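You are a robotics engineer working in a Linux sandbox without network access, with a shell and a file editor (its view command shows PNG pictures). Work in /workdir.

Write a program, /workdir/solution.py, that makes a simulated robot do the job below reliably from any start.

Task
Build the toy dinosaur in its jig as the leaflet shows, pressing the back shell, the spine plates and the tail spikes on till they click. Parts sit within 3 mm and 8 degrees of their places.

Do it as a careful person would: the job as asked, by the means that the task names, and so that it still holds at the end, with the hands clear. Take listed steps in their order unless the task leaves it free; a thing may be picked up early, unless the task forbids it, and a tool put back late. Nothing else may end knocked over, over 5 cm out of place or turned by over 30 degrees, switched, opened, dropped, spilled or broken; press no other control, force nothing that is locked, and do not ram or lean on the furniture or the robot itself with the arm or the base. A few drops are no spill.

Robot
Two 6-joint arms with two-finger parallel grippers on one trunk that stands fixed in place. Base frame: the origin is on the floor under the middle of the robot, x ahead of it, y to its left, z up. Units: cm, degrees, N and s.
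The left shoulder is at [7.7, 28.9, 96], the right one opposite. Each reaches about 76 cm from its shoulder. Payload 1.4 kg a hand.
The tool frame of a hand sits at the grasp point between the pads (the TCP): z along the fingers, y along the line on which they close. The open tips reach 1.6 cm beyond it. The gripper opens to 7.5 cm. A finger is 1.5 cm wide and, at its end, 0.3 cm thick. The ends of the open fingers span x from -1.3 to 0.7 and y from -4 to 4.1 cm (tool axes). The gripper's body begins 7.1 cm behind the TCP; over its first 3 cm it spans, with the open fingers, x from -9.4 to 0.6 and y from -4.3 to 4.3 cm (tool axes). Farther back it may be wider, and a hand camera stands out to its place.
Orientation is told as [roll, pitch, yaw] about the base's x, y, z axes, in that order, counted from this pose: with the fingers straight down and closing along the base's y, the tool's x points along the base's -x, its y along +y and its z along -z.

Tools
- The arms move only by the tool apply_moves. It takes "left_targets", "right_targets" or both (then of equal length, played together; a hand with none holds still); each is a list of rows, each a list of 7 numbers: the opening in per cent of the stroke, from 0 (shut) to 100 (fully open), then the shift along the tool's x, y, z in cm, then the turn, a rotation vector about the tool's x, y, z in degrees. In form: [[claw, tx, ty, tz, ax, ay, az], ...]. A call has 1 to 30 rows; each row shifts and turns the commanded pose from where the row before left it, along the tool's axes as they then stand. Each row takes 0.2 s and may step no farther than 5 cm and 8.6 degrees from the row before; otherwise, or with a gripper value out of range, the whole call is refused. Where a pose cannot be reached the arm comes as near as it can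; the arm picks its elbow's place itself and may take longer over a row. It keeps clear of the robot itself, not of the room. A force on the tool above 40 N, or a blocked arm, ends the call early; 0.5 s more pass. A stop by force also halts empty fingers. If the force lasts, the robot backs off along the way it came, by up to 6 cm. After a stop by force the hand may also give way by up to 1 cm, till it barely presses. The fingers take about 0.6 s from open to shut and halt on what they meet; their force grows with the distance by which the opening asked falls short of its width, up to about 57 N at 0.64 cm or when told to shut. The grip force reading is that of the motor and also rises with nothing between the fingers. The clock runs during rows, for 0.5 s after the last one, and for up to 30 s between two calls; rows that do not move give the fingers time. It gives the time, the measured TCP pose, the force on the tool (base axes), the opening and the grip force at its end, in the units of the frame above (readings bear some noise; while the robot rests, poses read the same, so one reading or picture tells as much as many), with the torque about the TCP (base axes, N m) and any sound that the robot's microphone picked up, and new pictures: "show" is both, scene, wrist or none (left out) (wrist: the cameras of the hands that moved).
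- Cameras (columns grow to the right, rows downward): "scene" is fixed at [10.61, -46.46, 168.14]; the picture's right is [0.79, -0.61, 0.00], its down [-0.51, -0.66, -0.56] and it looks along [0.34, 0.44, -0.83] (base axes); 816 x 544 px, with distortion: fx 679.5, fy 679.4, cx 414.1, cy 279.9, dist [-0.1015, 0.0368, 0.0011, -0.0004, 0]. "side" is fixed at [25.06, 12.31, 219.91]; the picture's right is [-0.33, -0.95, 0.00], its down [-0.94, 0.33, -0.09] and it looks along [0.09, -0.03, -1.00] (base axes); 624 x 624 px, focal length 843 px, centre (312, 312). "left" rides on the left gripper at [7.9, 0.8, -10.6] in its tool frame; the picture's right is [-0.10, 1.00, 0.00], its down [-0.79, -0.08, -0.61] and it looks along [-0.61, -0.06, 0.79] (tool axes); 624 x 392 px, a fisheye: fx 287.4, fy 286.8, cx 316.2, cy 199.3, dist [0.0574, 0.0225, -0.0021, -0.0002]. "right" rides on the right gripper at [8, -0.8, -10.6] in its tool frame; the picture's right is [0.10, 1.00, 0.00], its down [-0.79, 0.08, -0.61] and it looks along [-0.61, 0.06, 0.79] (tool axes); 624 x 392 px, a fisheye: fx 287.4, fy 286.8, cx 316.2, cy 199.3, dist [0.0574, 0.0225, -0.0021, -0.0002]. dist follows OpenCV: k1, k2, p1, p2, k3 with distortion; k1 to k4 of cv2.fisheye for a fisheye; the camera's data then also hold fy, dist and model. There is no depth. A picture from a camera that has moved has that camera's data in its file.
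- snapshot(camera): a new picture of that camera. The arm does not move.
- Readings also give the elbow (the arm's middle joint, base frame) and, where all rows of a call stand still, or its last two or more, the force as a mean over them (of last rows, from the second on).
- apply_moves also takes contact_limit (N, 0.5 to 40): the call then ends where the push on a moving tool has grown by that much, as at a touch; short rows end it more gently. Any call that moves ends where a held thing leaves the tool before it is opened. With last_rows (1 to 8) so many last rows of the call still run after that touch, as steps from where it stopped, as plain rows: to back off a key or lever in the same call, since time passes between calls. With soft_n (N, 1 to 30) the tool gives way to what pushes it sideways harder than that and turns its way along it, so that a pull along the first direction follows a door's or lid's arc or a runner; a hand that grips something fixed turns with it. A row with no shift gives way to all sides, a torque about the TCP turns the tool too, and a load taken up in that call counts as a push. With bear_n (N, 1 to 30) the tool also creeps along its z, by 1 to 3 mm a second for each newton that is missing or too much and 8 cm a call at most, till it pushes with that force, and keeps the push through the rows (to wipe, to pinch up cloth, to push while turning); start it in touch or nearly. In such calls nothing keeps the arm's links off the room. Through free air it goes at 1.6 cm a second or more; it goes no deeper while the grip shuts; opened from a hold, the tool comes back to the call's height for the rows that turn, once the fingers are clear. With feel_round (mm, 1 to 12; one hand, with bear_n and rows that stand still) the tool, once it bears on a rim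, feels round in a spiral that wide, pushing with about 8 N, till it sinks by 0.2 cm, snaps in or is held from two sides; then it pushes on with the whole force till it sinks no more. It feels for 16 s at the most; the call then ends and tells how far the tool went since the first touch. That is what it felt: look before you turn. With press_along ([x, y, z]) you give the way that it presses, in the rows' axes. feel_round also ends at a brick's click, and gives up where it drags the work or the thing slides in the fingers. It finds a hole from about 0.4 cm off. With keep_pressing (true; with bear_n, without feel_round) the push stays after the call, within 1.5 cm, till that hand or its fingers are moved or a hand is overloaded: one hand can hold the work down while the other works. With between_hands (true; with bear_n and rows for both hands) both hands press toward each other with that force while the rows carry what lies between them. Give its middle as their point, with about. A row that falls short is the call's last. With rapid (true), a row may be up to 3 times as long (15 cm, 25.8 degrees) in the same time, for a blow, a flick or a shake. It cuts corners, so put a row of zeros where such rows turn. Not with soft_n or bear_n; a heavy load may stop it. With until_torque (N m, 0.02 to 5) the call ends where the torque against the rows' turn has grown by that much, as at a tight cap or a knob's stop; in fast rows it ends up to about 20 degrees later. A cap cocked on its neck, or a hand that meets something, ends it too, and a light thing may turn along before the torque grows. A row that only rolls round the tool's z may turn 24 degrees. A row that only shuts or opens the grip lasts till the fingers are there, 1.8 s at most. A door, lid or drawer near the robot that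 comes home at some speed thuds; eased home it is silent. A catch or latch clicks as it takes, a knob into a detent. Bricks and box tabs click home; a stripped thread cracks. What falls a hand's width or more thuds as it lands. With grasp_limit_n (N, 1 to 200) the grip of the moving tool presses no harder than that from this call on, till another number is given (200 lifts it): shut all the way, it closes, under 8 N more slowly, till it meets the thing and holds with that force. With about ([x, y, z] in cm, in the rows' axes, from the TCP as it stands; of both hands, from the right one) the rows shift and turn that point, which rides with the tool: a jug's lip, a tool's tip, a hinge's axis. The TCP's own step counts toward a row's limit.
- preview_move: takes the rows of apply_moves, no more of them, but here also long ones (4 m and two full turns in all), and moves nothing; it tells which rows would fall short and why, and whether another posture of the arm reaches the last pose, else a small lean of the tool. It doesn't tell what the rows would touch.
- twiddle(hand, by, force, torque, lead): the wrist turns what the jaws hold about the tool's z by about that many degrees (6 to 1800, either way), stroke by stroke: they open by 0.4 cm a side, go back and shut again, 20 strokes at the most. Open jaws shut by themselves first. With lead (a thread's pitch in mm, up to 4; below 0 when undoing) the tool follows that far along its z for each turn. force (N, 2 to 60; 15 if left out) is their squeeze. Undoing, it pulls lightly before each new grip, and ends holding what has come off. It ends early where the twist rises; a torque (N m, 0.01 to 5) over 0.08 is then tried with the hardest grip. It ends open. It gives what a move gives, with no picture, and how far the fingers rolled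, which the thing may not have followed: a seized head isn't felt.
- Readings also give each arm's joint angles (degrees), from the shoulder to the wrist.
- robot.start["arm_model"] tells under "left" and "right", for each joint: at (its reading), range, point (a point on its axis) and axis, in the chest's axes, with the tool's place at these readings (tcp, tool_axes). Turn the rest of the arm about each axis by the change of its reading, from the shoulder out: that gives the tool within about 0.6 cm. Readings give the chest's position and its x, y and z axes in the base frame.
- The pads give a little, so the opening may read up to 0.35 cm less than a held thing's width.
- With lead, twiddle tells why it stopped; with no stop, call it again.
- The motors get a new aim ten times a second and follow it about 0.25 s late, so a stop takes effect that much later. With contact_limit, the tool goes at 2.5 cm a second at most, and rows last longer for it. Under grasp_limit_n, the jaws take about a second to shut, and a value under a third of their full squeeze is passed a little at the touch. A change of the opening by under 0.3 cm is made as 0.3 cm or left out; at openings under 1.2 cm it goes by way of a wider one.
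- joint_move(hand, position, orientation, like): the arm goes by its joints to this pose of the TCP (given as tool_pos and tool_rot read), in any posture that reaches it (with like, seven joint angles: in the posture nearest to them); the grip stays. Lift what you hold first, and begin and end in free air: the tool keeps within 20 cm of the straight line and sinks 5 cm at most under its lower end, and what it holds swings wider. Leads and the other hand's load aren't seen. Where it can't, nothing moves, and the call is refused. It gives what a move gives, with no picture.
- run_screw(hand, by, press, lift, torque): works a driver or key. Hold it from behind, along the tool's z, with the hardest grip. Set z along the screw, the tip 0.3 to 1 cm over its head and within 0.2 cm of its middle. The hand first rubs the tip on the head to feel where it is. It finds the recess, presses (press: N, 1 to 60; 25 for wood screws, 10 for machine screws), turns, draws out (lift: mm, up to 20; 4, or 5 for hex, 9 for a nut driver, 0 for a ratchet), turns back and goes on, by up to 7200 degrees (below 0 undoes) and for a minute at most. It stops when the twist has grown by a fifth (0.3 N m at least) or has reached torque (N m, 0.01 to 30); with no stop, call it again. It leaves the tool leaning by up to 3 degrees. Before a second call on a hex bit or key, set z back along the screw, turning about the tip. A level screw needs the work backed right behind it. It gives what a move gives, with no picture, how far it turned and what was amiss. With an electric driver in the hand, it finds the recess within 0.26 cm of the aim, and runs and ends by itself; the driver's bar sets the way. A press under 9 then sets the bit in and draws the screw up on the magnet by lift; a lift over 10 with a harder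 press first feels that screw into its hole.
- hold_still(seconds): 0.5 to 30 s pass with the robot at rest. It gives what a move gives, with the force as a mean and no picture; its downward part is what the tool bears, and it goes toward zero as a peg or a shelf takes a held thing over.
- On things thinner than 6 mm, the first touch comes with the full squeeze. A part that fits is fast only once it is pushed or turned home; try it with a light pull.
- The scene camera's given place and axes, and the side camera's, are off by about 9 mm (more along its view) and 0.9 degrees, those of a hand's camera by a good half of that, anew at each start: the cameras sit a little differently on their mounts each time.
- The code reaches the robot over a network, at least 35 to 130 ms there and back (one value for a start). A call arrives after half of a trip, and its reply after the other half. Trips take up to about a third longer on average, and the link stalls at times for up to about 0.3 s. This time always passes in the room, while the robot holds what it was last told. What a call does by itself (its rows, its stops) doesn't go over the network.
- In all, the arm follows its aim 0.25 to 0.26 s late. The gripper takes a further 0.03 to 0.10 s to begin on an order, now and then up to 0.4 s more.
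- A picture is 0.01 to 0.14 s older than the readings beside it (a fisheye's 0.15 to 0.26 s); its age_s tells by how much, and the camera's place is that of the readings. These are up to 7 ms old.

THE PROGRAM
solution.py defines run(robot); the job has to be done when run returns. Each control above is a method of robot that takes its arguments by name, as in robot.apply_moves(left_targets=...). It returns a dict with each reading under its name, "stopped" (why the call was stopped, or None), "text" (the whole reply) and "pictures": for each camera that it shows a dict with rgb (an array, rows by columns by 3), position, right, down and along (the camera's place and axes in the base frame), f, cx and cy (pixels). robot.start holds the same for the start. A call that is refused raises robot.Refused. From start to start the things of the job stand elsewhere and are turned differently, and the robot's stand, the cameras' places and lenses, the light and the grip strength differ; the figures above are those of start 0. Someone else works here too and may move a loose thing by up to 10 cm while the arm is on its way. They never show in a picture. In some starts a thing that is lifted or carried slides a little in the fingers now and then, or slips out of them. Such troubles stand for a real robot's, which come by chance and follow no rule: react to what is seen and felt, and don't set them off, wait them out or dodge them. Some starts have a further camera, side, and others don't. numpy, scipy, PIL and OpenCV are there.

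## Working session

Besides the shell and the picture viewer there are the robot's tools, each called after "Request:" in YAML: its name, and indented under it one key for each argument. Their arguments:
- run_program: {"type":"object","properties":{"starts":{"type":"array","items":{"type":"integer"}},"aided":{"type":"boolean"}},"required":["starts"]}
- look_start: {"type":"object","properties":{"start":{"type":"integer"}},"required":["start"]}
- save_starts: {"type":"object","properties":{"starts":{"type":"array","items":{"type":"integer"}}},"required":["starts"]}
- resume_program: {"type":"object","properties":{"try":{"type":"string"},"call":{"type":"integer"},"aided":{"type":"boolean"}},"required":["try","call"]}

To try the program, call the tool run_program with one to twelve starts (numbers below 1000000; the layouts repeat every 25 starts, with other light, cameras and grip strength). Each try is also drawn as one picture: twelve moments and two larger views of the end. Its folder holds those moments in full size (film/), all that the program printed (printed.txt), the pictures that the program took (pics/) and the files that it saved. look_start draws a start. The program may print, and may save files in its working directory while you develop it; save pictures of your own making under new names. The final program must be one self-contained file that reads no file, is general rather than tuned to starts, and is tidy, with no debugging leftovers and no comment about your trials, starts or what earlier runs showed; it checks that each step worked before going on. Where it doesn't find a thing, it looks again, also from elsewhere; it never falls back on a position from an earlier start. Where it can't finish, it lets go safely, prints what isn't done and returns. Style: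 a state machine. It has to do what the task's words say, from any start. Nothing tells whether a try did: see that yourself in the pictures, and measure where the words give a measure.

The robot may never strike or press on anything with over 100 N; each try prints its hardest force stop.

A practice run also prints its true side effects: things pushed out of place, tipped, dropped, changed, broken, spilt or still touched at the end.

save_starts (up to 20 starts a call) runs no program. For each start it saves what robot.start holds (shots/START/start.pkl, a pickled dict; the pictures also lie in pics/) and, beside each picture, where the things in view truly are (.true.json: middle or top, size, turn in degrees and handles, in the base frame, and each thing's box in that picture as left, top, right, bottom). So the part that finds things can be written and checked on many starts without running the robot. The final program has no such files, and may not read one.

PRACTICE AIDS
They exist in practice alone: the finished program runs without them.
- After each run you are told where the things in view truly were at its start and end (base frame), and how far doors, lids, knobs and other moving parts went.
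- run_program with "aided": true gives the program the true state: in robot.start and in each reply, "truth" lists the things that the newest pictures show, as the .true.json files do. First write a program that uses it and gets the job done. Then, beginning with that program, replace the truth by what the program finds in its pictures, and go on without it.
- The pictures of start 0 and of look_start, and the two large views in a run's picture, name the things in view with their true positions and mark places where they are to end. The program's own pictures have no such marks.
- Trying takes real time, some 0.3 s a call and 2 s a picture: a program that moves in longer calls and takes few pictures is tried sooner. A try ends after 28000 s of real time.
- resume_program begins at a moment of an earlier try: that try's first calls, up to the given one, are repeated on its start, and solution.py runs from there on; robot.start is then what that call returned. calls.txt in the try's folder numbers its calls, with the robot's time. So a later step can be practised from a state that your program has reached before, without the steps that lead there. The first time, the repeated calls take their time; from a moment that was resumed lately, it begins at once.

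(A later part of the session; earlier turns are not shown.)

```bash
cd /workdir && cat src/i_planning.py
```

```text
# ---------------------------------------------------------------- grasps and plans

# Per kind of part, the ways to pinch it: (centre, closing axis, width, spots of the pad, penalty).
# A spot of the pad is given by its x and its distance from the fingertip.
DEEP, SHALLOW = [(-0.1, 0.65)], [(0, 0.35)]
CORNERS = [(0.5, 0.2), (-0.5, 0.2)]
PINCHES = {
    "belly": [((x, 0, -0.6), Y, 5.4, DEEP, 0.15 * abs(x)) for x in (0, -1.5, 1.5)],
    "back": [((x, 0, 0.7), Y, 5.35, [(-0.1, 0.45)], 0.2 * abs(x)) for x in (0, -1, 1, -2.5, 2.5)],
    "leg": [((0.885, 0, 4.2), Y, 2.58, DEEP, 0), ((1.2, 0, 4.4), Y, 2.58, [(0, 0.6)], 0.2),
            ((0.51, 0, 4.4), X, 2.52, SHALLOW, 0.5),
            *(((0.84, 0, 3.0), rotation(Z * angle) @ X, width, DEEP, 2.0)
              for angle, width in ((0, 1.7), (30, 2.0), (-30, 2.0), (90, 2.3)))],
    "head": [((2.9, 0, 1.3), Y, 1.95, DEEP, 0), ((1.2, 0, 1.3), Y, 2.2, DEEP, 0.4),
             ((4.9, 0, 1.12), Y, 2.14, SHALLOW, 0.8), ((4.6, 0, 1.12), Z, 2.2, DEEP, 2.0)],
    "tail": [((3.0, 0, 1.1), Y, 2.1, DEEP, 0), ((5.2, 0, 0.9), Y, 1.85, DEEP, 0.4),
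             ((8.4, 0, 0.95), Y, 3.19, SHALLOW, 0.8), ((8.4, 0, 0.72), Z, 1.45, DEEP, 2.0)],
    "spike": [((0, 0, 0.82), Y, 1.2, SHALLOW, 0)],
    **{kind: [((0, 0, 1.05), Y, 0.5, DEEP, 0), ((0, 0, 0.466 * high[2]), X, 2 * high[0], SHALLOW + CORNERS, 1.5)]
       for kind in PLATES for high in [SHAPES[kind].bounds[1]]}}
# Pinches that will do only for moving a part to a better spot.
ROUGH_PINCHES = {
    "belly": [((x, 0, -0.6), Y, 5.4, DEEP, 1) for x in (-4.3, 4.3)],
    "back": [((x, 0, 0.7), Y, 5.3, [(-0.1, 0.45)], 1) for x in (-4.3, 4.3)],
    "leg": [((0.85, 0, z), rotation(Z * angle) @ X, 2.0, SHALLOW, 0.5) for z in (0.6, 1.8) for angle in (0, 45, 90, 135)]
    + [((0.6, 0, 2.85), Z, 5.7, SHALLOW, 1)],
    "head": [((6.3, 0, 0.95), Y, 1.85, SHALLOW, 1), ((1.0, 0, 1.4), Z, 2.7, DEEP, 2), ((3.2, 0, 1.25), Z, 1.85, DEEP, 1.5)],
    "tail": [((1.0, 0, 1.3), Y, 2.3, DEEP, 1), ((10.6, 0, 0.9), Y, 3.19, SHALLOW, 1), ((3.0, 0, 1.1), Z, 2.2, DEEP, 1.5)],
    "spike": [((0, 0, 0.97), Z, 3.21, SHALLOW, 0.5), ((0, 0, 1.3), Y, 1.0, SHALLOW, 1), ((0, 0, 0.2), Y, 1.2, SHALLOW, 0.3)],
    **{kind: [((0, 0, (high[2] - 0.7) / 2), Z, high[2] + 0.7, CORNERS, 1)]
       for kind in PLATES for high in [SHAPES[kind].bounds[1]]}}
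FINGER_GAP = 0.45
HOVER = 2.5
SHOVE = 3.0
REGRASP_COST = 4.0
SNAP_FORCE = 18
MOST_GIVE = 10  # the robot stops where the command leads the tool by much more than this
# Who takes a part and how, and where it goes. If that is a site, the pose is relative to the site.
Move = collections.namedtuple("Move", "cost part arm grasp site pose")


class Grasp:
    """The tool's pose in a part's frame, and the width of the part there. A rough grasp may shift the part."""

    def __init__(self, frame, width, penalty=0.0, rough=False):
        self.frame, self.width, self.penalty, self.rough = frame, width, penalty, rough
        self.opening = np.clip(width + 2 * FINGER_GAP, 1.5, STROKE) if width else 0

    def turned(self, turn):
        return Grasp(turn @ self.frame, self.width, self.penalty, self.rough)


def pinching(centre, axis, spots, tilts):
    """The poses of the tool, at each tilt about the closing axis, that put a spot of the pads on a centre."""
    approach = unit(np.cross(np.cross(axis, -Z if abs(axis[2]) < 0.9 else X), axis))
    for (x, bite), y, tilt in itertools.product(spots, (axis, -axis), tilts):
        z = rotation(axis * tilt) @ approach
        yield pose(centre, np.c_[np.cross(y, z), y, z]) @ pose((-x, 0, bite - FINGERTIP)), bite


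@functools.cache
def grasps_of(kind):
    found = []
    for centre, axis, width, spots, penalty in PINCHES[kind]:
        finger = FINGER_POINTS + Y * width / 2
        points = np.vstack([finger, finger * [1, -1, 1], PALM_POINTS])
        for frame, bite in pinching(centre, axis, spots, np.arange(0, 360, 7.5)):
            if SHAPES[kind].clearance(carry(frame, points), 0).min() > -0.13:
                if width < 1.5 and frame[2, 2] < 0:
                    lowest = carry(frame, finger[finger[:, 2] > 1])[:, 2].min()
                    frame = shifted(frame, Z * max((0.1 if kind == "spike" else 0.4) - lowest, 0))
                found.append(Grasp(frame, width, penalty + 2 * max(0.3 - bite, 0)))
    return found


def rough_grasps(part, fineness):
    """Grasps of a lying part whose closing axis is askew, so that the part turns as the fingers shut."""
    found, ground = [], carry(part.pose, part.shape.corners)[:, 2].min()
    for centre, axis, width, spots, penalty in PINCHES[part.name] + ROUGH_PINCHES[part.name]:
        centre, lengthwise, axis = carry(part.pose, centre), width > 2.8 and abs(axis[2]) > 0.9, part.pose[:3, :3] @ axis
        yaws = np.linspace(-12, 12, 2 * fineness + 1) if lengthwise else np.linspace(-32, 32, 4 * fineness + 1)
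        for yaw, skew in itertools.product(yaws, np.linspace(-22, 22, 4 * fineness + 1)):
            closing = rotation(Z * (heading(axis) + yaw)) @ rotation(Y * skew) @ X
            askew = min(angle_between(closing, axis), angle_between(closing, -axis))
            if askew < 40:
                span = width + 0.45 * (width * (1 / np.cos(np.radians(askew)) - 1) + 1.5 * np.tan(np.radians(abs(yaw))))
                tips = np.vstack(mirrored([(PAD_EDGE, span / 2 + FINGER_GAP + 0.36, FINGERTIP)]))
                for tool, bite in pinching(centre, closing, spots, np.linspace(-50, 50, 10 * fineness + 1)):
                    lift = max(ground + 0.1 - carry(tool, tips)[:, 2].min(), 0)
                    if lift < bite + 0.1:
                        found.append(Grasp(inverse(part.pose) @ shifted(tool, Z * lift), span,
                                           penalty + (askew / 22) ** 2 + 4 * lift + 0.5, rough=True))
    return found


def make_pokes():
    """The poses in which the shut fingers rest across the back shell's middle slot; if they lean, on their corner."""
    top, pokes = pose(Z * SHAPES["back"].bounds[1, 2]), []
    for yaw, pitch in itertools.product([*range(45, 136, 15), *range(225, 316, 15)], range(-40, 41, 10)):
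        tool = turned(Z * yaw) @ turned(Y * pitch) @ DOWN
        pokes.append(Grasp(top @ tool @ pose(X * PAD_EDGE * np.sign(tool[2, 0].round(3)) - Z * FINGERTIP), 0))
    return pokes


def shoves(part, way):
    """The poses in which the shut fingers stand behind a lying part, to shove it along a level direction."""
    skin, found = carry(part.pose, part.shape.skin), []
    tips = np.vstack([FINGER_POINTS, FINGER_POINTS * [1, -1, 1]])
    behind = part.centre + way * (((skin - part.centre) @ way).min() - 0.35)
    for yaw, pitch in itertools.product(range(0, 360, 30), range(-40, 41, 10)):
        tool = turned(Z * yaw) @ turned(Y * pitch) @ DOWN
        points = carry(tool, tips)
        low = points[points[:, 2] < points[:, 2].min() + np.ptp(skin[:, 2])]
        front = low.mean(0) + way * ((low - low.mean(0)) @ way).max()
        shift = np.r_[(behind - front)[:2], skin[:, 2].min() + 0.2 - points[:, 2].min()]
        found.append(Grasp(inverse(part.pose) @ shifted(tool, shift), 0, rough=True))
    return found


def way_up(tool):
    """The steepest way out that lies in the plane of the pads."""
    return unit(Z - tool[2, 1] * tool[:3, 1])


def sunk_depth(part, frame, tool):
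    """How far the fingertips reach below the top of the part."""
    return carry(frame, part.shape.corners)[:, 2].max() - carry(tool, FINGER_POINTS)[:, 2].min()


def hover_height(part, frame, grasp, site):
    """How far above its place the hand stands clear, with or without the part."""
    return max(sunk_depth(part, frame, frame @ grasp.frame), 0 if site is None else ENTRIES[part.name].clear) + HOVER


def alike(tools, tool):
    """Which of the poses are much like this one."""
    return (np.linalg.norm(tools[:, :3, 3] - tool[:3, 3], axis=1) < 1.5) & ((tools * tool)[:, :3, :3].sum((1, 2)) > 2.85)


def thinned(items, most):
    return items[::1 + len(items) // most]


class Planner:
    """Finds the hand and the grasp that take a part to a site, by way of other places if need be.

    Costs come as tables with a row per arm and a column per grasp; inf marks what can't be done.
    """

    def __init__(self, scene, arms, part, grasps):
        self.scene, self.arms, self.part, self.grasps = scene, arms, part, grasps
        self.is_held = any(arm.held is part for arm in arms)

    def costs(self, frame, site=None, among=True, most_skew=25):
        """The cost of holding the part at a pose."""
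        tools = frame @ np.array([grasp.frame for grasp in self.grasps])
        lean = np.degrees(np.arccos(np.clip(-tools[:, 2, 2], -1, 1)))
        skew = np.degrees(np.arcsin(np.abs(tools[:, 2, 1]) - 1e-9))
        allowed = among & np.tile((lean < 62) & (skew < most_skew), (len(self.arms), 1))
        costs = np.where(allowed, (lean / 45) ** 2 + (2 * skew / most_skew) ** 2, np.inf)
        spare = site is not None and site.kind != self.part.name
        if site is not None and site.rolls:
            costs += [1 if spare else 10 * (grasp.width > 1) for grasp in self.grasps]
        bodies = self.scene.bodies(self.part) + [Body(self.part.shape, frame)]
        for arm, cost in zip(self.arms, costs):
            cost += 3 * sum(alike(tools, tool) for culprit, tool in self.scene.flops if culprit is arm) ** 2
            for height in (0, 1):
                live = np.nonzero(np.isfinite(cost))[0]
                if len(live):
                    frames = tools[live]
                    for tool, k in zip(frames, live if height else []):
                        tool[:3, 3] += way_up(tool) * hover_height(self.part, frame, self.grasps[k], site)
                    angles, awkward = reach(arm, frames, self.scene)
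                    cost[live] += awkward * (1.5 - height)
                    if site is not None and site.snaps and not (spare or height or self.part.name == "back"):
                        cost[live] += np.maximum(arm.give(angles) * SNAP_FORCE - MOST_GIVE, 0)
            for k in np.nonzero(np.isfinite(cost))[0]:
                grasp = self.grasps[k]
                tight = self.tightness(arm, tools[k], grasp, bodies)
                if np.isinf(tight) and spare and grasp.width > 1:  # a plate may be let go before it is quite down
                    tight = 6 + self.tightness(arm, shifted(tools[k], 0.3 * Z), grasp, bodies)
                cost[k] += grasp.penalty + tight
        return costs

    def tightness(self, arm, tool, grasp, bodies):
        """The cost of the little room that the hand has at a grasp and on the way out of it."""
        points, needs = hand_points(arm, grasp.opening)
        lifts = way_up(tool) * np.array([0, 0.6, 1.3, 2.2, 3.4, 5])[:, None, None]
        thin = self.part.name in ("spike", *PLATES)  # the fingertips may come down on the ground round these
        gap = room(carry(tool, points) + lifts + 0.07 * thin * Z, needs, bodies, 0.35).min()
        if gap < -0.04:
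            return np.inf
        shut = carry(tool, hand_points(arm, grasp.width * (grasp.width > 1))[0]) + lifts[:3]
        others = room(shut, needs, [body for body in bodies[:-1] if body.name not in ("mat", "jig")], 0.6, -np.inf).min()
        blind = share_in_sight(bodies[-1], carry(tool, arm.mount[:3, 3]), [*bodies[:-1], arm.beam]) < 0.2
        return np.inf if others < 0.03 else 2 * (1 - gap / 0.35) ** 2 + 5 * (1 - others / 0.6) ** 2 + 3 * blind

    def poses_in(self, site):
        return [site.pose @ turn for turn in twins(self.part.name)]

    def on_mat(self, attitude, near, margin):
        """The poses of the part, turned about the vertical from an attitude, on free spots of the mat, nearest first."""
        shape = self.part.shape
        lying = pose(rot=attitude) @ pose(-shape.centre)
        lying = shifted(lying, -Z * carry(lying, shape.corners)[:, 2].min())
        spots = np.array(list(itertools.product((-13, -10.5, -2, 4, 10), range(-44, 36, 4), [0])))
        found, others = [], [body for body in self.scene.bodies(self.part) if body.name != "mat"]
        for spot in spots[np.argsort(np.linalg.norm(spots - near, axis=1))]:
            frames = np.array([pose(spot, rotation(Z * yaw)) @ lying for yaw in range(0, 360, 30)])
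            skins = carry(frames, shape.skin[::3])
            inside = (skins[..., :2] - margin > MAT_EDGES[::2]) & (skins[..., :2] + margin < MAT_EDGES[1::2])
            found += list(frames[inside.all((1, 2)) & (room(skins, np.zeros(1), others, margin, -np.inf) >= margin)])
        return found

    def stops(self, target):
        """(site, pose) of the places where the part may be set down the right way up, the nearest first."""
        if self.part.name in PLATES:
            spare = [site for site in self.scene.sites if site.takes(self.part.name) and site.kind != self.part.name]
            return [(site, frame) for site in spare for frame in self.poses_in(site)]
        down = RESTS[self.part.name][0] + 0.035 * Z * (self.part.name == "spike")  # dropping its tip would rock it over
        upright = rotation(turn_onto(unit(down), -Z))
        return [(None, frame) for frame in self.on_mat(upright, (self.part.centre + 2 * target.pose[:3, 3]) / 3, 1.0)]

    def move(self, costs, site, frame, more=0.0):
        arm, grasp = np.unravel_index(np.argmin(costs), costs.shape)
        return Move(costs.min() + more, self.part, self.arms[arm], self.grasps[grasp], site,
                    frame if site is None else inverse(site.pose) @ frame)

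    def ends(self, target):
        """The cost of holding the part in the target, for each of its poses there."""
        return np.array([self.costs(frame, target) for frame in self.poses_in(target)])

    def plan(self, target, start, ends, direct=True):
        """The first move of the cheapest way with one stop at most, given the cost of taking the part up."""
        end = ends.min(0)
        best = cheapest(self.move(start + costs, target, frame, 0 if direct else np.inf)
                        for costs, frame in zip(ends, self.poses_in(target)))
        least = start.min() + end.min() + REGRASP_COST
        if best.cost > least + 1:
            among, tried = (start < start.min() + 3) | (end < end.min() + 3), 0
            for site, frame in self.stops(target):
                costs = self.costs(frame, site, among)
                best = cheapest([best, self.move(start + costs, site, frame, (costs + end).min() + REGRASP_COST)])
                tried += 1 if best.cost < least + 8 else 0.1
                if tried > 40:
                    break
        return best

    def roughened(self, start):
        """A planner that knows rough grasps too, and the cost of taking the part up by its grasps."""
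        if self.part.site is not None or self.is_held:
            return self, start
        for fineness in (1, 2):
            rough = Planner(self.scene, self.arms, self.part, rough_grasps(self.part, fineness))
            costs = np.hstack([start, rough.costs(self.part.pose)])
            if np.isfinite(costs).any():
                break
        return Planner(self.scene, self.arms, self.part, self.grasps + rough.grasps), costs

    def handiest(self, start, bias=0):
        """A planner for the best few grasps, and the cost of taking the part up by them."""
        best = np.unique(np.argsort(start + bias, axis=1)[:, :12])
        return Planner(self.scene, self.arms, self.part, [self.grasps[k] for k in best]), start[:, best]

    def detour(self, target, start, ends):
        """The move to a place from which there is a plan; failing that, one that tips the part toward upright."""
        rough, rough_start = self.roughened(start)
        mover, start = rough.handiest(rough_start)
        if not np.isfinite(start).any():
            return mover.move(start, None, self.part.pose)
        stops, onward = thinned(self.stops(target), 60), ends.min(0)
        tables = [self.costs(frame, site) for site, frame in stops]
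        for costs in tables:
            onward = np.minimum(onward, costs + (costs + ends.min(0)).min() + REGRASP_COST)
        if self.part.site is None and not self.is_held:
            stops += [(None, frame) for frame in self.on_mat(self.part.pose[:3, :3], target.pose[:3, 3], 2.0)[:480:5]]
        moves = [mover.move(start + np.inf, None, self.part.pose)]
        for site, frame in stops:
            costs = start + mover.costs(frame, site, np.isfinite(start))
            if np.isfinite(costs).any():
                rest = (self.costs(frame, site, np.isfinite(onward)) + onward).min()
                moves.append(mover.move(costs, site, frame, rest + REGRASP_COST))
        best = cheapest(moves)
        return best if np.isfinite(best.cost) else rough.tumble(rough_start)

    def tumble(self, start):
        """The move that lets the part go on the mat, as nearly upright as the hand can turn it."""
        attitude, down = self.part.pose[:3, :3], RESTS[self.part.name][0]
        turn = turn_onto(attitude @ down, -Z)
        if length(turn) > 150:
            turn = 180 * unit(attitude[:, 0] * [1, 1, 0])
        leans = np.array([angle_between(grasp.frame[:3, 2], down) for grasp in self.grasps])
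        mover, start = self.handiest(start, (leans / 15) ** 2)
        best = mover.move(start + np.inf, None, self.part.pose)
        for leeway, angle in itertools.product((0.4, 1.0), range(int(min(length(turn), 100)), -7, -7)):
            for frame in self.on_mat(rotation(unit(turn) * angle) @ attitude, np.zeros(3), 2.0)[:300:7]:
                costs = start + mover.costs(shifted(frame, Z * leeway), None, np.isfinite(start), 55)
                best = cheapest([best, mover.move(costs, None, frame, 50)])
            if np.isfinite(best.cost):
                break
        return best


def cheapest(moves):
    return min(moves, key=lambda move: move.cost)


def best_shove(scene, arms, part):
    """The move that shoves a lying part to where it has more room, or is nearer to the jig."""
    skin, moves = carry(part.pose, part.shape.skin), []
    others = [body for body in scene.bodies(part) if body.name != "mat"]
    for angle in range(0, 360, 30):
        way = rotation(Z * angle) @ X
        track = skin + 0.1 * Z + way * np.linspace(0, SHOVE, 5)[:, None, None]
        gaps, goal = room(track, np.zeros(1), others, 3.0, -np.inf), shifted(part.pose, way * SHOVE)
        planner = Planner(scene, arms, part, shoves(part, way))
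        path = part.centre + way * np.linspace(0, SHOVE + 1, 5)[:, None]
        on_table = (path[-1, :2] - 3 > TABLE_EDGES[::2]).all() and (path[-1, :2] + 3 < TABLE_EDGES[1::2]).all()
        free = on_table and np.ptp(scene.ground(path)) == 0 and gaps.min() > min(gaps[0], 0) - 0.1
        start = planner.costs(part.pose, among=free)
        gain = 3 * gaps[-1] - 2 * way @ unit(part.centre)
        moves.append(planner.move(start + planner.costs(goal, among=np.isfinite(start)), None, goal, -gain))
    return cheapest(moves)


def next_move(scene, arms, parts, target):
    """The first move toward filling a site with one of these parts. Its cost is inf if there is none."""
    planners = [Planner(scene, arms, part, grasps_of(part.name)) for part in parts]
    ends = planners[0].ends(target)
    starts = [(planner, planner.costs(planner.part.pose, planner.part.site)) for planner in planners]
    starts.sort(key=lambda pair: min((pair[1] + ends).min(), pair[1].min() + REGRASP_COST + 10))
    for method, (planner, start) in itertools.product((Planner.plan, Planner.detour), starts):
        move = method(planner, target, start, ends)
        if np.isfinite(move.cost):
            break
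    return move
```

```bash
cd /workdir && cat src/d_kinematics.py src/e_arm.py src/f_routes.py
```

```text
# ---------------------------------------------------------------- kinematics

MOTORS = [0, 1, 3, 4, 5, 6]


def read_pose(reply, side):
    roll, pitch, yaw = reply[side + "_tool_rot"]
    return pose(reply[side + "_tool_pos"], rotation(Z * yaw) @ rotation(Y * pitch) @ rotation(X * roll)) @ DOWN


def least_step(jacobian, miss):
    """The turns of the joints, of 25 degrees at most, that best make up for a miss."""
    across, damping = jacobian.swapaxes(-1, -2), 2e-5 + 0.005 * np.linalg.norm(miss, axis=-1)[..., None, None]
    step = np.linalg.solve(across @ jacobian + damping * np.eye(6), across @ miss[..., None])[..., 0]
    return step * np.minimum(1, 25 / np.maximum(np.abs(step).max(-1, keepdims=True), 1e-9))


class Chain:
    """One arm's joints in the base frame. Angles and poses may come in batches."""

    def __init__(self, start, side):
        model = start["arm_model"][side]
        chest = pose(start["chest position"], np.array(start["chest axes"]).T)
        self.home = np.array(model["at"])[MOTORS]
        self.low, self.high = np.array(model["range"])[MOTORS].T
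        self.limits = (np.maximum(self.low + 0.5, [-180, -180, 21, -90, 10, -180]), self.high - 0.5)
        self.usable = (np.maximum(self.low + 1, [-180, -180, 26, -90, 12, -180]), self.high - 1)
        self.safe = (np.maximum(self.low + 5, [-180, -60, 30, -90, 25, -180]),
                     np.minimum(self.high - 5, [180, 110, 170, 90, 155, 180]))
        self.points = carry(chest, np.array(model["point"])[MOTORS])
        self.axes = unit(np.array(model["axis"])[MOTORS] @ chest[:3, :3].T)
        left, _, right = np.linalg.svd(np.array(model["tool_axes"]).T)
        self.tool = chest @ pose(model["tcp"], left @ right)
        self.generators = np.zeros((6, 4, 4))
        for generator, axis, point in zip(self.generators, self.axes, self.points):
            generator[:3, :3] = np.cross(np.eye(3), axis)
            generator[:3, 3] = np.cross(point, axis)

    def links(self, angles):
        """How each of the six links has moved from the home posture."""
        turn = np.radians(angles - self.home)[..., None, None]
        links = np.eye(4) + np.sin(turn) * self.generators + (1 - np.cos(turn)) * (self.generators @ self.generators)
        for k in range(1, 6):
            links[..., k, :, :] = links[..., k - 1, :, :] @ links[..., k, :, :]
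        return links

    def forward(self, angles):
        return self.links(angles)[..., 5, :, :] @ self.tool

    def joints(self, angles):
        """The tool's pose, and a point on and the direction of each joint's axis."""
        links = self.links(angles)
        points = (links[..., :3, :3] @ self.points[..., None])[..., 0] + links[..., :3, 3]
        return links[..., 5, :, :] @ self.tool, points, (links[..., :3, :3] @ self.axes[..., None])[..., 0]

    def jacobian(self, angles):
        """The tool's pose, and its shift (cm) and turn (degrees) per degree of each joint."""
        tool, points, axes = self.joints(angles)
        shift = np.radians(np.cross(axes, tool[..., None, :3, 3] - points))
        return tool, np.concatenate([shift, axes], -1).swapaxes(-1, -2)

    def solve(self, goal, angles=None, limits=None, turn_weight=0.3):
        """Joint angles for the goal, and by how much (about in cm) they miss it."""
        if angles is None:
            angles = self.first_guess(goal)
        low, high = limits or (self.low, self.high)
        scale = np.repeat([1, turn_weight], 3)
        for _ in range(14):
            tool, jacobian = self.jacobian(angles)
            turn = np.cross(tool[..., :3, :3], goal[..., :3, :3], axis=-2).sum(-1) / 2
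            miss = np.concatenate([goal[..., :3, 3] - tool[..., :3, 3], np.degrees(turn)], -1) * scale
            if np.abs(miss).max() < 1e-4:
                break
            jacobian = jacobian * scale[:, None]
            step = least_step(jacobian, miss)
            stopped = (angles + step < low) | (angles + step > high)
            if stopped.any():
                forced = (np.clip(angles + step, low, high) - angles) * stopped
                step = forced + least_step(jacobian * ~stopped[..., None, :], miss - (jacobian @ forced[..., None])[..., 0])
            angles = np.clip(angles + step, low, high)
        flipped = (tool[..., :3, :3] * goal[..., :3, :3]).sum((-1, -2)) < 1
        return angles, np.linalg.norm(miss, axis=-1) + 30 * flipped

    def first_guess(self, goal):
        """A posture near the goal: the arm swung toward the wrist, the hand rolled to suit."""
        wrist = goal[..., :3, 3] - 16.7 * goal[..., :3, 2] - 4.4 * goal[..., :3, 0] - self.points[0]
        swing = np.arctan2(wrist[..., 1], wrist[..., 0])
        angles = np.zeros(swing.shape + (6,)) + [0, 40, 70, 60, 90, 0]
        angles[..., 0] = np.degrees(swing) * np.sign(self.axes[0, 2])
        outward = np.cos(swing) * goal[..., 0, 2] + np.sin(swing) * goal[..., 1, 2]
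        angles[..., 3] -= np.degrees(np.arctan2(outward, -goal[..., 2, 2]))
        tool, _, axes = self.joints(angles)
        sine = (np.cross(tool[..., :3, 1], goal[..., :3, 1]) * axes[..., 5, :]).sum(-1)
        angles[..., 5] = np.degrees(np.arctan2(sine, (tool[..., :3, 1] * goal[..., :3, 1]).sum(-1)))
        return np.clip(angles, self.low, self.high)


# ---------------------------------------------------------------- arms

JOINT_STIFFNESS = np.radians([8000, 8000, 8000, 1000, 1000, 1000])  # N cm per degree
JOINT_FRICTION = np.array([0.18, 0.78, 0.5, 0.35, 0.3, 0.25])  # degrees by which a joint trails
RELUCTANCE = np.array([0.3, 0.15, 0.2, 0.03, 0.03, 0.03])  # of each joint, to take part in a fine correction
FIX_WEIGHTS = np.array([1, 1, 0.5, 0, 0, 0.2])
GEAR_PLAY = 0.15
STROKE = 7.5
ROW_SHIFT, ROW_TURN, ROW_SWING, MOST_ROWS = 3.5, 8.0, 9.0, 30
BALL_RADII = np.array([5, 6, 5, 4.7, 4.7, 5, 4.6, 4.2, 8, 4.5, 2])
LINK_BALLS = slice(0, 8)


class Calibration:
    """Where the tool truly is at given joint readings: a Kalman filter on the arm's flaws.

    Each joint has an offset, a passing drift, a flex under gravity and gear play.
    The arm's base and the tool each have a small twist besides.
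    """

    DRIFT = np.array([0.1, 0.1, 0.12, 0.2, 0.15, 0.15])

    def __init__(self, chain, base):
        self.chain, self.base, self.tip = chain, base, np.eye(4)
        self.flaws = np.array([np.zeros(6), np.zeros(6), [0, 0.02, 0.015, 0.05, 0.05, 0],
                               [-GEAR_PLAY, 0, 0, 0, -0.07, -0.05]])
        self.covariance = np.diag(np.r_[0.8, 0.8, 0.8, 3, 3, 3, self.DRIFT, 0, 0.01, 0.01, 0.02, 0.02, 0,
                                        0.04, 0, 0, 0, 0.04, 0.04, 2.5, 2.5, 1.2, 0.4, 0.8, 1.5,
                                        0.15, 0.15, 0.15, 0.4, 0.4, 0.4] ** 2)
        self.angles, self.play = chain.home, np.zeros(6)

    def _terms(self, angles):
        tool, points, axes = self.chain.joints(angles)
        masses = np.repeat((tool[..., :3, 3] - 9 * tool[..., :3, 2])[..., None, :], 6, -2)
        masses[..., 1, :] = (masses[..., 1, :] + points[..., 2, :]) / 2
        load = (axes * np.cross(masses - points, -Z)).sum(-1)
        return np.stack(np.broadcast_arrays(1.0, 1.0, load, self.play), -2)

    def _bend(self, angles):
        return (self.flaws * self._terms(angles)).sum(-2)

    def tool(self, angles):
        return self.base @ self.chain.forward(angles + self._bend(angles)) @ self.tip

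    def balls(self, angles):
        """The centres of balls, of BALL_RADII, that cover the arm's links and its hand."""
        tool, points, _ = self.chain.joints(angles + self._bend(angles))
        shoulder, elbow, wrist, motor = np.moveaxis(points[..., 1:5, :], -2, 0)
        hand = np.moveaxis(carry(tool, [(-4.4, 0, -16.6), (-4.4, 0, -7), (0, 0, -1), (8, 0, -10.6)]), -2, 0)
        centres = [(shoulder + elbow) / 2, *np.linspace(elbow, wrist, 5), hand[0] + 6.5 * unit(motor - hand[0]), *hand]
        return carry(self.base, np.stack(centres, -2))

    def solve(self, goal, near=None, turn_weight=0.3):
        """Joint readings that put the tool at a pose in the world, and by how much they miss it."""
        limits = tuple(self.chain.usable + self.flaws[0])
        bent, miss = self.chain.solve(inverse(self.base) @ goal @ inverse(self.tip), near, limits, turn_weight)
        return bent - self._bend(bent - self._bend(bent)), miss

    def advance(self, angles):
        """Takes in a new reading."""
        moved, self.angles = angles - self.angles, angles
        self.play = np.clip(self.play + moved / GEAR_PLAY, -1, 1)
        keep = np.ones(len(self.covariance))
        keep[6:12] = np.exp(-np.abs(moved) / 10 - 0.02)
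        self.flaws[1] *= keep[6:12]
        self.covariance *= np.outer(keep, keep)
        self.covariance[6:12, 6:12] += np.diag(self.DRIFT ** 2 * (1 - keep[6:12] ** 2))

    def _sensitivity(self):
        tool, shoulder = self.tool(self.angles), carry(self.base, self.chain.points[0])
        jacobian = np.kron(np.eye(2), self.base[:3, :3]) @ self.chain.jacobian(self.angles + self._bend(self.angles))[1]
        base = np.eye(6)
        base[:3, 3:] = np.radians(np.cross(np.eye(3), tool[:3, 3] - shoulder)).T
        return np.hstack([*(jacobian * term for term in self._terms(self.angles)), base,
                          np.kron(np.eye(2), tool[:3, :3])])

    def doubt(self):
        """The covariance of the tool's pose."""
        sensitivity = self._sensitivity()
        return sensitivity @ self.covariance @ sensitivity.T

    def learn(self, tool, covariance):
        """Takes in the tool's pose as fitted to a picture, with doubt() as its prior."""
        doubt = self.doubt()
        gain = self.covariance @ self._sensitivity().T @ np.linalg.inv(doubt)
        self.covariance -= gain @ (doubt - covariance) @ gain.T
        for _ in range(3):
            step = gain @ twist_between(self.tool(self.angles), tool)
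            self.flaws += step[:24].reshape(4, 6)
            self.base = twisted(self.base, step[24:30], carry(self.base, self.chain.points[0]))
            self.tip = self.tip @ pose(step[30:33], rotation(step[33:]))


def camera_pose(picture):
    left, _, right = np.linalg.svd(np.array([picture["right"], picture["down"], picture["along"]]).T)
    return pose(picture["position"], left @ right)


class Arm:
    """Moves one hand by its joints and keeps track of where it is and what it holds."""

    def __init__(self, robot, side, base):
        self.robot, self.side = robot, side
        self.chain = Chain(robot.start, side)
        self.calibration = Calibration(self.chain, base)
        self.mount = inverse(read_pose(robot.start, side)) @ camera_pose(robot.start["pictures"][side])
        self.balance = np.zeros(2)
        self.opening = STROKE
        self.held = self.grasp = self.partner = None
        self.sag, self.drag = np.zeros(6), np.zeros(6)
        self.sounds = []
        self.read(robot.start)
        self.command = self.angles

    @property
    def angles(self):
        return self.calibration.angles

    @property
    def pose(self):
        """The tool's pose in the world, as last seen and carried on by the readings."""
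        return self.calibration.tool(self.angles)

    @property
    def beam(self):
        return Body(BEAM, self.calibration.base)

    @property
    def snapped(self):
        return self.sounds[-1:] == ["snap"]

    def read(self, reply):
        self.reply, self.width = reply, reply[self.side + "_width"]
        self.sounds += re.findall("snap|pop", str(reply.get("heard")))
        rough = np.array(reply[self.side + "_joint angles"])[MOTORS]
        self.calibration.advance(self.chain.solve(read_pose(reply, self.side), rough)[0])
        if self.held is not None:
            self.held.pose = self.pose @ self.grasp

    def stretches(self, start, goal):
        """Lists of (row, posture) that lead to a goal. Each starts and ends slowly, or the soft arm would swing."""
        count = 1
        while count <= MOST_ROWS:
            speeds = np.minimum(np.minimum(np.arange(count), np.arange(count)[::-1]) + 1, 4)
            between = start + np.outer(np.cumsum([0, *speeds]) / speeds.sum(), goal - start)
            frames = self.chain.forward(between)
            steps = [inverse(a) @ b for a, b in zip(frames, frames[1:])]
            steps = np.array([np.r_[step[:3, 3], rotation_vector(step[:3, :3])] for step in steps])
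            excess = (np.linalg.norm(steps.reshape(-1, 2, 3), axis=2) / [ROW_SHIFT, ROW_TURN]).max()
            excess = max(excess, np.abs(np.diff(between, axis=0)).max() / ROW_SWING)
            if excess <= 1:
                return [list(zip(np.insert(steps.round(5), 0, 100 * self.opening / STROKE, 1).tolist(), between[1:]))]
            count = int(count * excess) + 1
        return self.stretches(start, (start + goal) / 2) + self.stretches((start + goal) / 2, goal)

    def follow(self, postures, **options):
        """Commands the joints through these postures. Returns whether they got to the last."""
        calls, postures = [[]], np.clip(postures, *self.chain.limits)
        for stretch in itertools.chain(*map(self.stretches, [self.command, *postures], postures)):
            if len(calls[-1]) + len(stretch) > MOST_ROWS:
                calls.append([])
            calls[-1] += stretch
        for call in calls:
            self.read(self.robot.apply_moves(**{self.side + "_targets": [row for row, _ in call]},
                                             **{"show": "none", **options}))
            self.command = call[-1][1]
            if self.reply["stopped"] or "out of reach" in self.reply["text"]:
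                self.command = self.angles + (0 if self.reply["stopped"] else self.sag)
                return False
        return True

    def resync(self):
        """In free air, makes the robot's commanded pose the one that is reckoned with here."""
        frame = self.chain.forward(self.command)
        rot = frame @ DOWN
        turns = np.degrees([np.arctan2(rot[2, 1], rot[2, 2]), -np.arcsin(rot[2, 0]), np.arctan2(rot[1, 0], rot[0, 0])])
        self.read(self.robot.joint_move(hand=self.side, position=frame[:3, 3].tolist(), orientation=turns.tolist(),
                                        like=np.insert(self.command, 2, 0).tolist()))

    def line(self, goal):
        """Postures along the straight line to a goal. At the end of its reach, the tool leans to keep to the line."""
        twist = twist_between(self.pose, goal)
        count = int(max(length(twist[:3]) / 1.5, length(twist[3:]) / 6)) + 1
        frames = np.array([blend(self.pose, goal, (k + 1) / count) for k in range(count)])
        return self.calibration.solve(frames, self.angles, 0.12)[0]

    def go(self, postures, gain=0.5, **options):
        """Goes through the postures, commanding ahead by what the joints lose to friction and sag."""
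        commands, last = [], self.angles
        for posture in postures:
            self.drag = np.clip(self.drag + (posture - last) / 0.3, -1, 1)
            commands.append(posture + self.sag + self.drag * JOINT_FRICTION)
            last = posture
        arrived = self.follow(commands, **options)
        if arrived:
            self.sag = np.clip(self.sag + gain * (last - self.angles), -4, 4)
        return arrived

    def step(self, goal, **options):
        """Goes straight to a pose in the world."""
        return self.go(self.line(goal), **options)

    def jacobian(self, point):
        """The shift of a point of the tool, and its turn, per degree of each joint, in world axes."""
        tool, jacobian = self.chain.jacobian(self.angles)
        jacobian[:3] += np.radians(np.cross(jacobian[3:].T, tool[:3, :3] @ point)).T
        return np.kron(np.eye(2), self.calibration.base[:3, :3]) @ jacobian

    def fixing(self, twist, point):
        """The turns of the joints, mostly of the wrist's, that shift and yaw a point of the tool a little."""
        jacobian = self.jacobian(point)
        weighted = jacobian.T * FIX_WEIGHTS ** 2
        return np.linalg.solve(weighted @ jacobian + np.diag(RELUCTANCE ** 2), weighted @ twist)

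    def creep(self, twist, fix, point):
        """Moves the command on by a small twist, and by a fix that is left to the wrist.

        Shoulder and elbow stick and slip whenever they reverse, so they are kept going one way.
        """
        step = np.linalg.solve(self.jacobian(point), twist) + self.fixing(fix, point)
        drag, self.drag = self.drag, np.clip(self.drag + step / 0.3, -1, 1)
        return self.follow([self.command + step + (self.drag - drag) * JOINT_FRICTION])

    def pushing(self, force, point):
        """By how much the command must lead the joints to press with a force at a point of the tool."""
        return np.degrees(force @ self.jacobian(point)[:3]) / JOINT_STIFFNESS

    def give(self, postures):
        """For each posture, by how far the command must lead the tool for each newton that it presses down."""
        shifts = self.chain.jacobian(postures)[1][:, :3]
        return np.linalg.norm((shifts * (np.degrees(shifts[:, 2]) / JOINT_STIFFNESS)[:, None]).sum(2), axis=1)

    def swinging(self, shift, point):
        """The turns of the wrist's joints that shift a point of the tool sideways, whatever its height does."""
        jacobian = self.jacobian(point)[[0, 1, 5], 3:] * [[1], [1], [0.2]]
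        turns = np.linalg.solve(jacobian.T @ jacobian + 1e-3 * np.eye(3), jacobian.T @ np.r_[shift[:2], 0])
        return np.r_[0, 0, 0, turns]

    def push(self, force, point, turns=0.0):
        """Pushes straight down with a point of the tool, from wherever it has got to, while joints turn."""
        self.drag = np.clip(self.drag + turns / 0.3, -1, 1)
        goal = self.angles + turns + self.sag + self.drag * JOINT_FRICTION + self.pushing(-Z * force, point)
        return self.follow([(self.command + goal) / 2, goal])

    def grip(self, opening, **options):
        self.opening = float(np.clip(opening, 0, STROKE))
        return self.follow([self.command] * 2, **options)

    def view(self):
        """A new picture, taken at rest, from where the camera is believed to be."""
        for _ in range(3):
            before = self.pose
            self.follow([self.command], show="wrist")
            if length(twist_between(before, self.pose)[:3]) < 0.25:
                break
        view = View(self.reply["pictures"][self.side], self.pose @ self.mount, self.balance)
        view.pivot = inverse(self.mount)[:3, 3]
        view.riders, view.screens = gripper(inverse(self.mount), self.width), [self.beam]
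        view.prior = (view.pose, np.linalg.inv(self.calibration.doubt()))
        return view

    def calibrate_mount(self):
        """Finds where the camera sits on the hand, from the fingers at several openings."""
        weights = stiffness(0.5, 0.4)
        for opening in (STROKE, 5.0, 3.0, 1.5):
            self.grip(opening)
            view = self.view()
            view.pose, view.riders, view.screens = self.mount, [], []
            view.prior = (self.mount, weights)
            fingers = gripper(np.eye(4), self.width)
            fit([(view, finger) for finger in fingers[:2]], [view], fingers, (20, 10, 4, 3))
            self.mount, weights = view.pose, np.linalg.inv(view.covariance)


# ---------------------------------------------------------------- room and routes

def make_finger_points():
    """Points on the finger at +y and on its pad, close together near the tip."""
    levels, points, z = np.array(FINGER_LEVELS)[::-1].T, [], FINGERTIP
    while z > levels[0, 0]:
        spacing = 0.3 + 0.13 * (FINGERTIP - z)
        back, inner, outer = (np.interp(z, levels[0], column) for column in levels[1:])
        back, front = min(back, -PAD_EDGE), PAD_EDGE if z > -2 else 0.45
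        points += [(x, y, z) for x in np.linspace(back, front, int((front - back) / spacing) + 2) for y in (inner, outer)]
        z -= spacing
    return np.array(points)


FINGER_POINTS = make_finger_points()
PALM_POINTS = np.array([(x, y, z) for x in np.linspace(-9.4, 0.7, 7) for y in np.linspace(-4.4, 4.4, 6)
                        for z in (-5.5, -6.9, -8.3, -9.6, -11) if z == -6.9 or x < -9 or z == -11 and abs(y) > 4])
WRIST_POINTS = np.vstack([level(z, 3.2, 3.2, 2, 8, -4.4) for z in (-13, -16, -20)])


def hand_points(arm, opening, load=None):
    """Points on the hand, its camera and its load (tool frame), and the room that each needs."""
    finger = FINGER_POINTS + Y * opening / 2
    points = np.vstack([finger, finger * [1, -1, 1], PALM_POINTS, WRIST_POINTS])
    needs = 0.07 * np.maximum(-points[:, 2], 0)
    rod = np.linspace(carry(arm.mount, -Z), (0, 0, -14), 5)
    carried = np.zeros((0, 3)) if load is None else load
    return np.vstack([points, rod, carried]), np.r_[needs, 2.0, np.full(4, 1.4), np.zeros(len(carried))]


def room(points, needs, bodies, limit=1.0, floor=TABLE_Z):
    """For each set of points, the least gap between them and the floor or the bodies, up to a limit."""
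    gaps, reach = points[..., 2] - floor, limit + needs.max()
    corners = box(*np.c_[points.min((0, 1)), points.max((0, 1))].ravel())
    for body in bodies:
        to_body, (low, high) = inverse(body.pose), body.shape.bounds + [[-reach], [reach]]
        span = carry(to_body, corners)
        if (span.max(0) > low).all() and (span.min(0) < high).all():
            local = carry(to_body, points)
            near = ((local > low) & (local < high)).all(-1)
            gaps[near] = np.minimum(gaps[near], body.shape.clearance(local[near], reach))
    return np.minimum((gaps - needs).min(1), limit)


def room_from_robot(arm, angles):
    """For each posture, the gap between the hand and the robot's beam, shoulder and upper arm."""
    tools, joints, _ = arm.chain.joints(angles)
    hull = np.vstack([box(-0.4, 0.4, -4.1, 4.1, 1.6, 1.6)[::2], PALM.corners, WRIST_POINTS,
                      carry(arm.mount, [0 * Z, -2 * Z])])
    points = carry(tools, hull)
    beyond = np.maximum(BEAM.bounds[0] - points, points - BEAM.bounds[1])
    gaps = np.linalg.norm(np.maximum(beyond, 0), axis=-1) + np.minimum(beyond.max(-1), 0)
    for start, end, radius in ((joints[:, 0] - 4 * Z, joints[:, 0] + 4 * Z, 7.3), (joints[:, 1], joints[:, 2], 4.4)):
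        offset, along = points - start[:, None], (end - start)[:, None]
        share = np.clip((offset * along).sum(-1) / (along * along).sum(-1), 0, 1)
        gaps = np.minimum(gaps, np.linalg.norm(offset - share[..., None] * along, axis=-1) - radius)
    gaps[:, -2:] -= 1.6
    return gaps.min(1) - 0.6


def room_for_arm(arm, angles, scene):
    """For each posture, the least gap of the links to the fixtures and of the hand to the robot."""
    links = arm.calibration.balls(angles)[:, LINK_BALLS]
    return np.minimum(room(links, BALL_RADII[LINK_BALLS], scene.fixtures, 5.0), room_from_robot(arm, angles))


def room_from_partner(arm, angles):
    own, other = arm.calibration.balls(angles), arm.partner.calibration.balls(arm.partner.angles)
    return (np.linalg.norm(own[:, :, None] - other, axis=-1) - BALL_RADII - BALL_RADII[:, None]).min((1, 2))


def reach(arm, frames, scene):
    """Postures for poses in the world, and how awkward each is (inf where it is out of reach)."""
    angles, miss = arm.calibration.solve(frames)
    low, high = arm.chain.safe
    spare, gap = np.minimum(angles - low, high - angles), room_for_arm(arm, angles, scene)
    cost = np.maximum(1 - spare / [10, 10, 25, 10, 20, 8], 0) ** 2 @ [1, 1, 4, 1, 1, 1] + 4 * np.maximum(1 - gap / 2.5, 0) ** 2
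    return angles, np.where((miss < 0.02) & (spare.min(1) > 0) & (gap > 0.6), cost, np.inf)


def find_route(arm, goal, scene):
    """Postures that lead from the present one to the goal through free air, as low as is safe; or None."""
    load = None if arm.held is None else carry(arm.grasp, arm.held.shape.skin)
    points, needs = hand_points(arm, max(arm.opening, arm.width), load)
    ends, bodies = np.array([arm.angles, goal]), scene.bodies(arm.held)

    def gaps(postures):
        return np.min([0.75 * room(carry(arm.calibration.tool(postures), points), needs, bodies, 2.7),
                       room_for_arm(arm, postures, scene) + 0.8, room_from_partner(arm, postures)], axis=0)

    def clear(route, margin):
        marks = carry(arm.chain.forward(route), [(0, 0, 0), (9, 0, -10), (-9, 0, -10)])
        counts = np.linalg.norm(np.diff(marks, axis=0), axis=2).max(1) / 1.2 + 2
        path = np.vstack([np.linspace(a, b, int(n)) for a, b, n in zip(route, route[1:], counts)])
        away = np.linalg.norm(arm.chain.forward(path)[:, None, :3, 3] - marks[[0, -1], 0], axis=2)
        wanted = np.minimum((end_gaps + 0.25 * away).min(1), margin)
        return all((gaps(path[k::3]) >= wanted[k::3]).all() for k in range(min(3, len(path))))

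    end_gaps = np.minimum(gaps(ends), 1.4) - 0.3
    chance, tools = np.random.default_rng(0), arm.chain.forward(ends)
    least_lift = 5.0 * (ends[:, 2].min() < 50)  # a stretched arm strays from its path
    for attempt in range(200):
        shifts = np.tile(Z * ((least_lift + 2.5 * attempt) % 15), (2, 1))
        if attempt > 5:
            shifts = Z * chance.uniform(0, 16, (2, 1)) - tools[:, :3, 2] * chance.uniform(0, 14, (2, 1))
            shifts += chance.normal(0, min(0.15 * attempt, 10), (2, 3)) * [1, 1, 0.2]
        frames = np.array([shifted(tool, shift) for tool, shift in zip(tools, shifts)])
        route = np.vstack([ends[:1], arm.chain.solve(frames, ends, arm.chain.safe, 0.05)[0], ends[1:]])
        if clear(route, 1.8 if attempt < 40 else 1.0):
            return route
    return None


def parking(arm, scene):
    """A folded posture, swung as far outward as the room allows."""
    postures = np.array([[swing, -12, 108, 62, 90, 0] for swing in range(-30, 31, 10)], float)
    return postures[np.argmax(np.minimum(room_for_arm(arm, postures, scene), 4.0))]


def viewpoints(arm, target, distance, scene, aside=0.0):
    """Free postures from which the camera sees a point ahead or aside, the steep and easy ones first."""
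    outward = heading(target - carry(arm.calibration.base, arm.chain.points[0]))
    sight = carry(arm.mount, distance * unit([aside, -0.15, 1]))
    yaws, pitches = np.array(list(itertools.product(range(-90, 91, 30), range(30, -41, -10)))).T
    frames = np.array([pose(target) @ turned(Z * (outward + yaw)) @ turned(Y * pitch) @ DOWN @ pose(-sight)
                       for yaw, pitch in zip(yaws, pitches)])
    angles, cost = reach(arm, frames, scene)
    points, needs = hand_points(arm, STROKE)
    free = np.minimum(room(carry(frames, points), needs, scene.bodies(), 2.5), room_for_arm(arm, angles, scene))
    eyes = (frames @ arm.mount)[:, :3, 3]
    hidden = first_hit([arm.beam], target, unit(eyes - target))[0] < distance
    cost += np.where((free < 2.5) | hidden, np.inf, ((pitches - 30) / 25) ** 2 + (yaws / 70) ** 2)
    return [(cost[k], angles[k]) for k in np.argsort(cost) if np.isfinite(cost[k])]


def side_viewpoints(arm, scene):
    """Postures from which the camera sees the part in the other hand from the side, the best first."""
    holder, load, found = arm.partner, arm.partner.held, []
    bodies = gripper(holder.pose, holder.width) + scene.bodies(load)
    for distance, aside in itertools.product((18, 21, 25, 30, 36), (-1, 0, 1)):
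        for _, angles in viewpoints(arm, load.centre, distance, scene, aside):
            eye = carry(arm.calibration.tool(angles), arm.mount[:3, 3])
            squareness = abs(unit(eye - load.centre) @ holder.pose[:3, 1])
            if squareness > 0.5 and room_from_partner(arm, angles[None])[0] > 1:
                seen = share_in_sight(load, eye, bodies)
                found += [(squareness * np.sqrt(seen) / distance, angles)] * int(seen > 0.15)
    return [angles for _, angles in sorted(found, key=lambda pair: -pair[0])]
```

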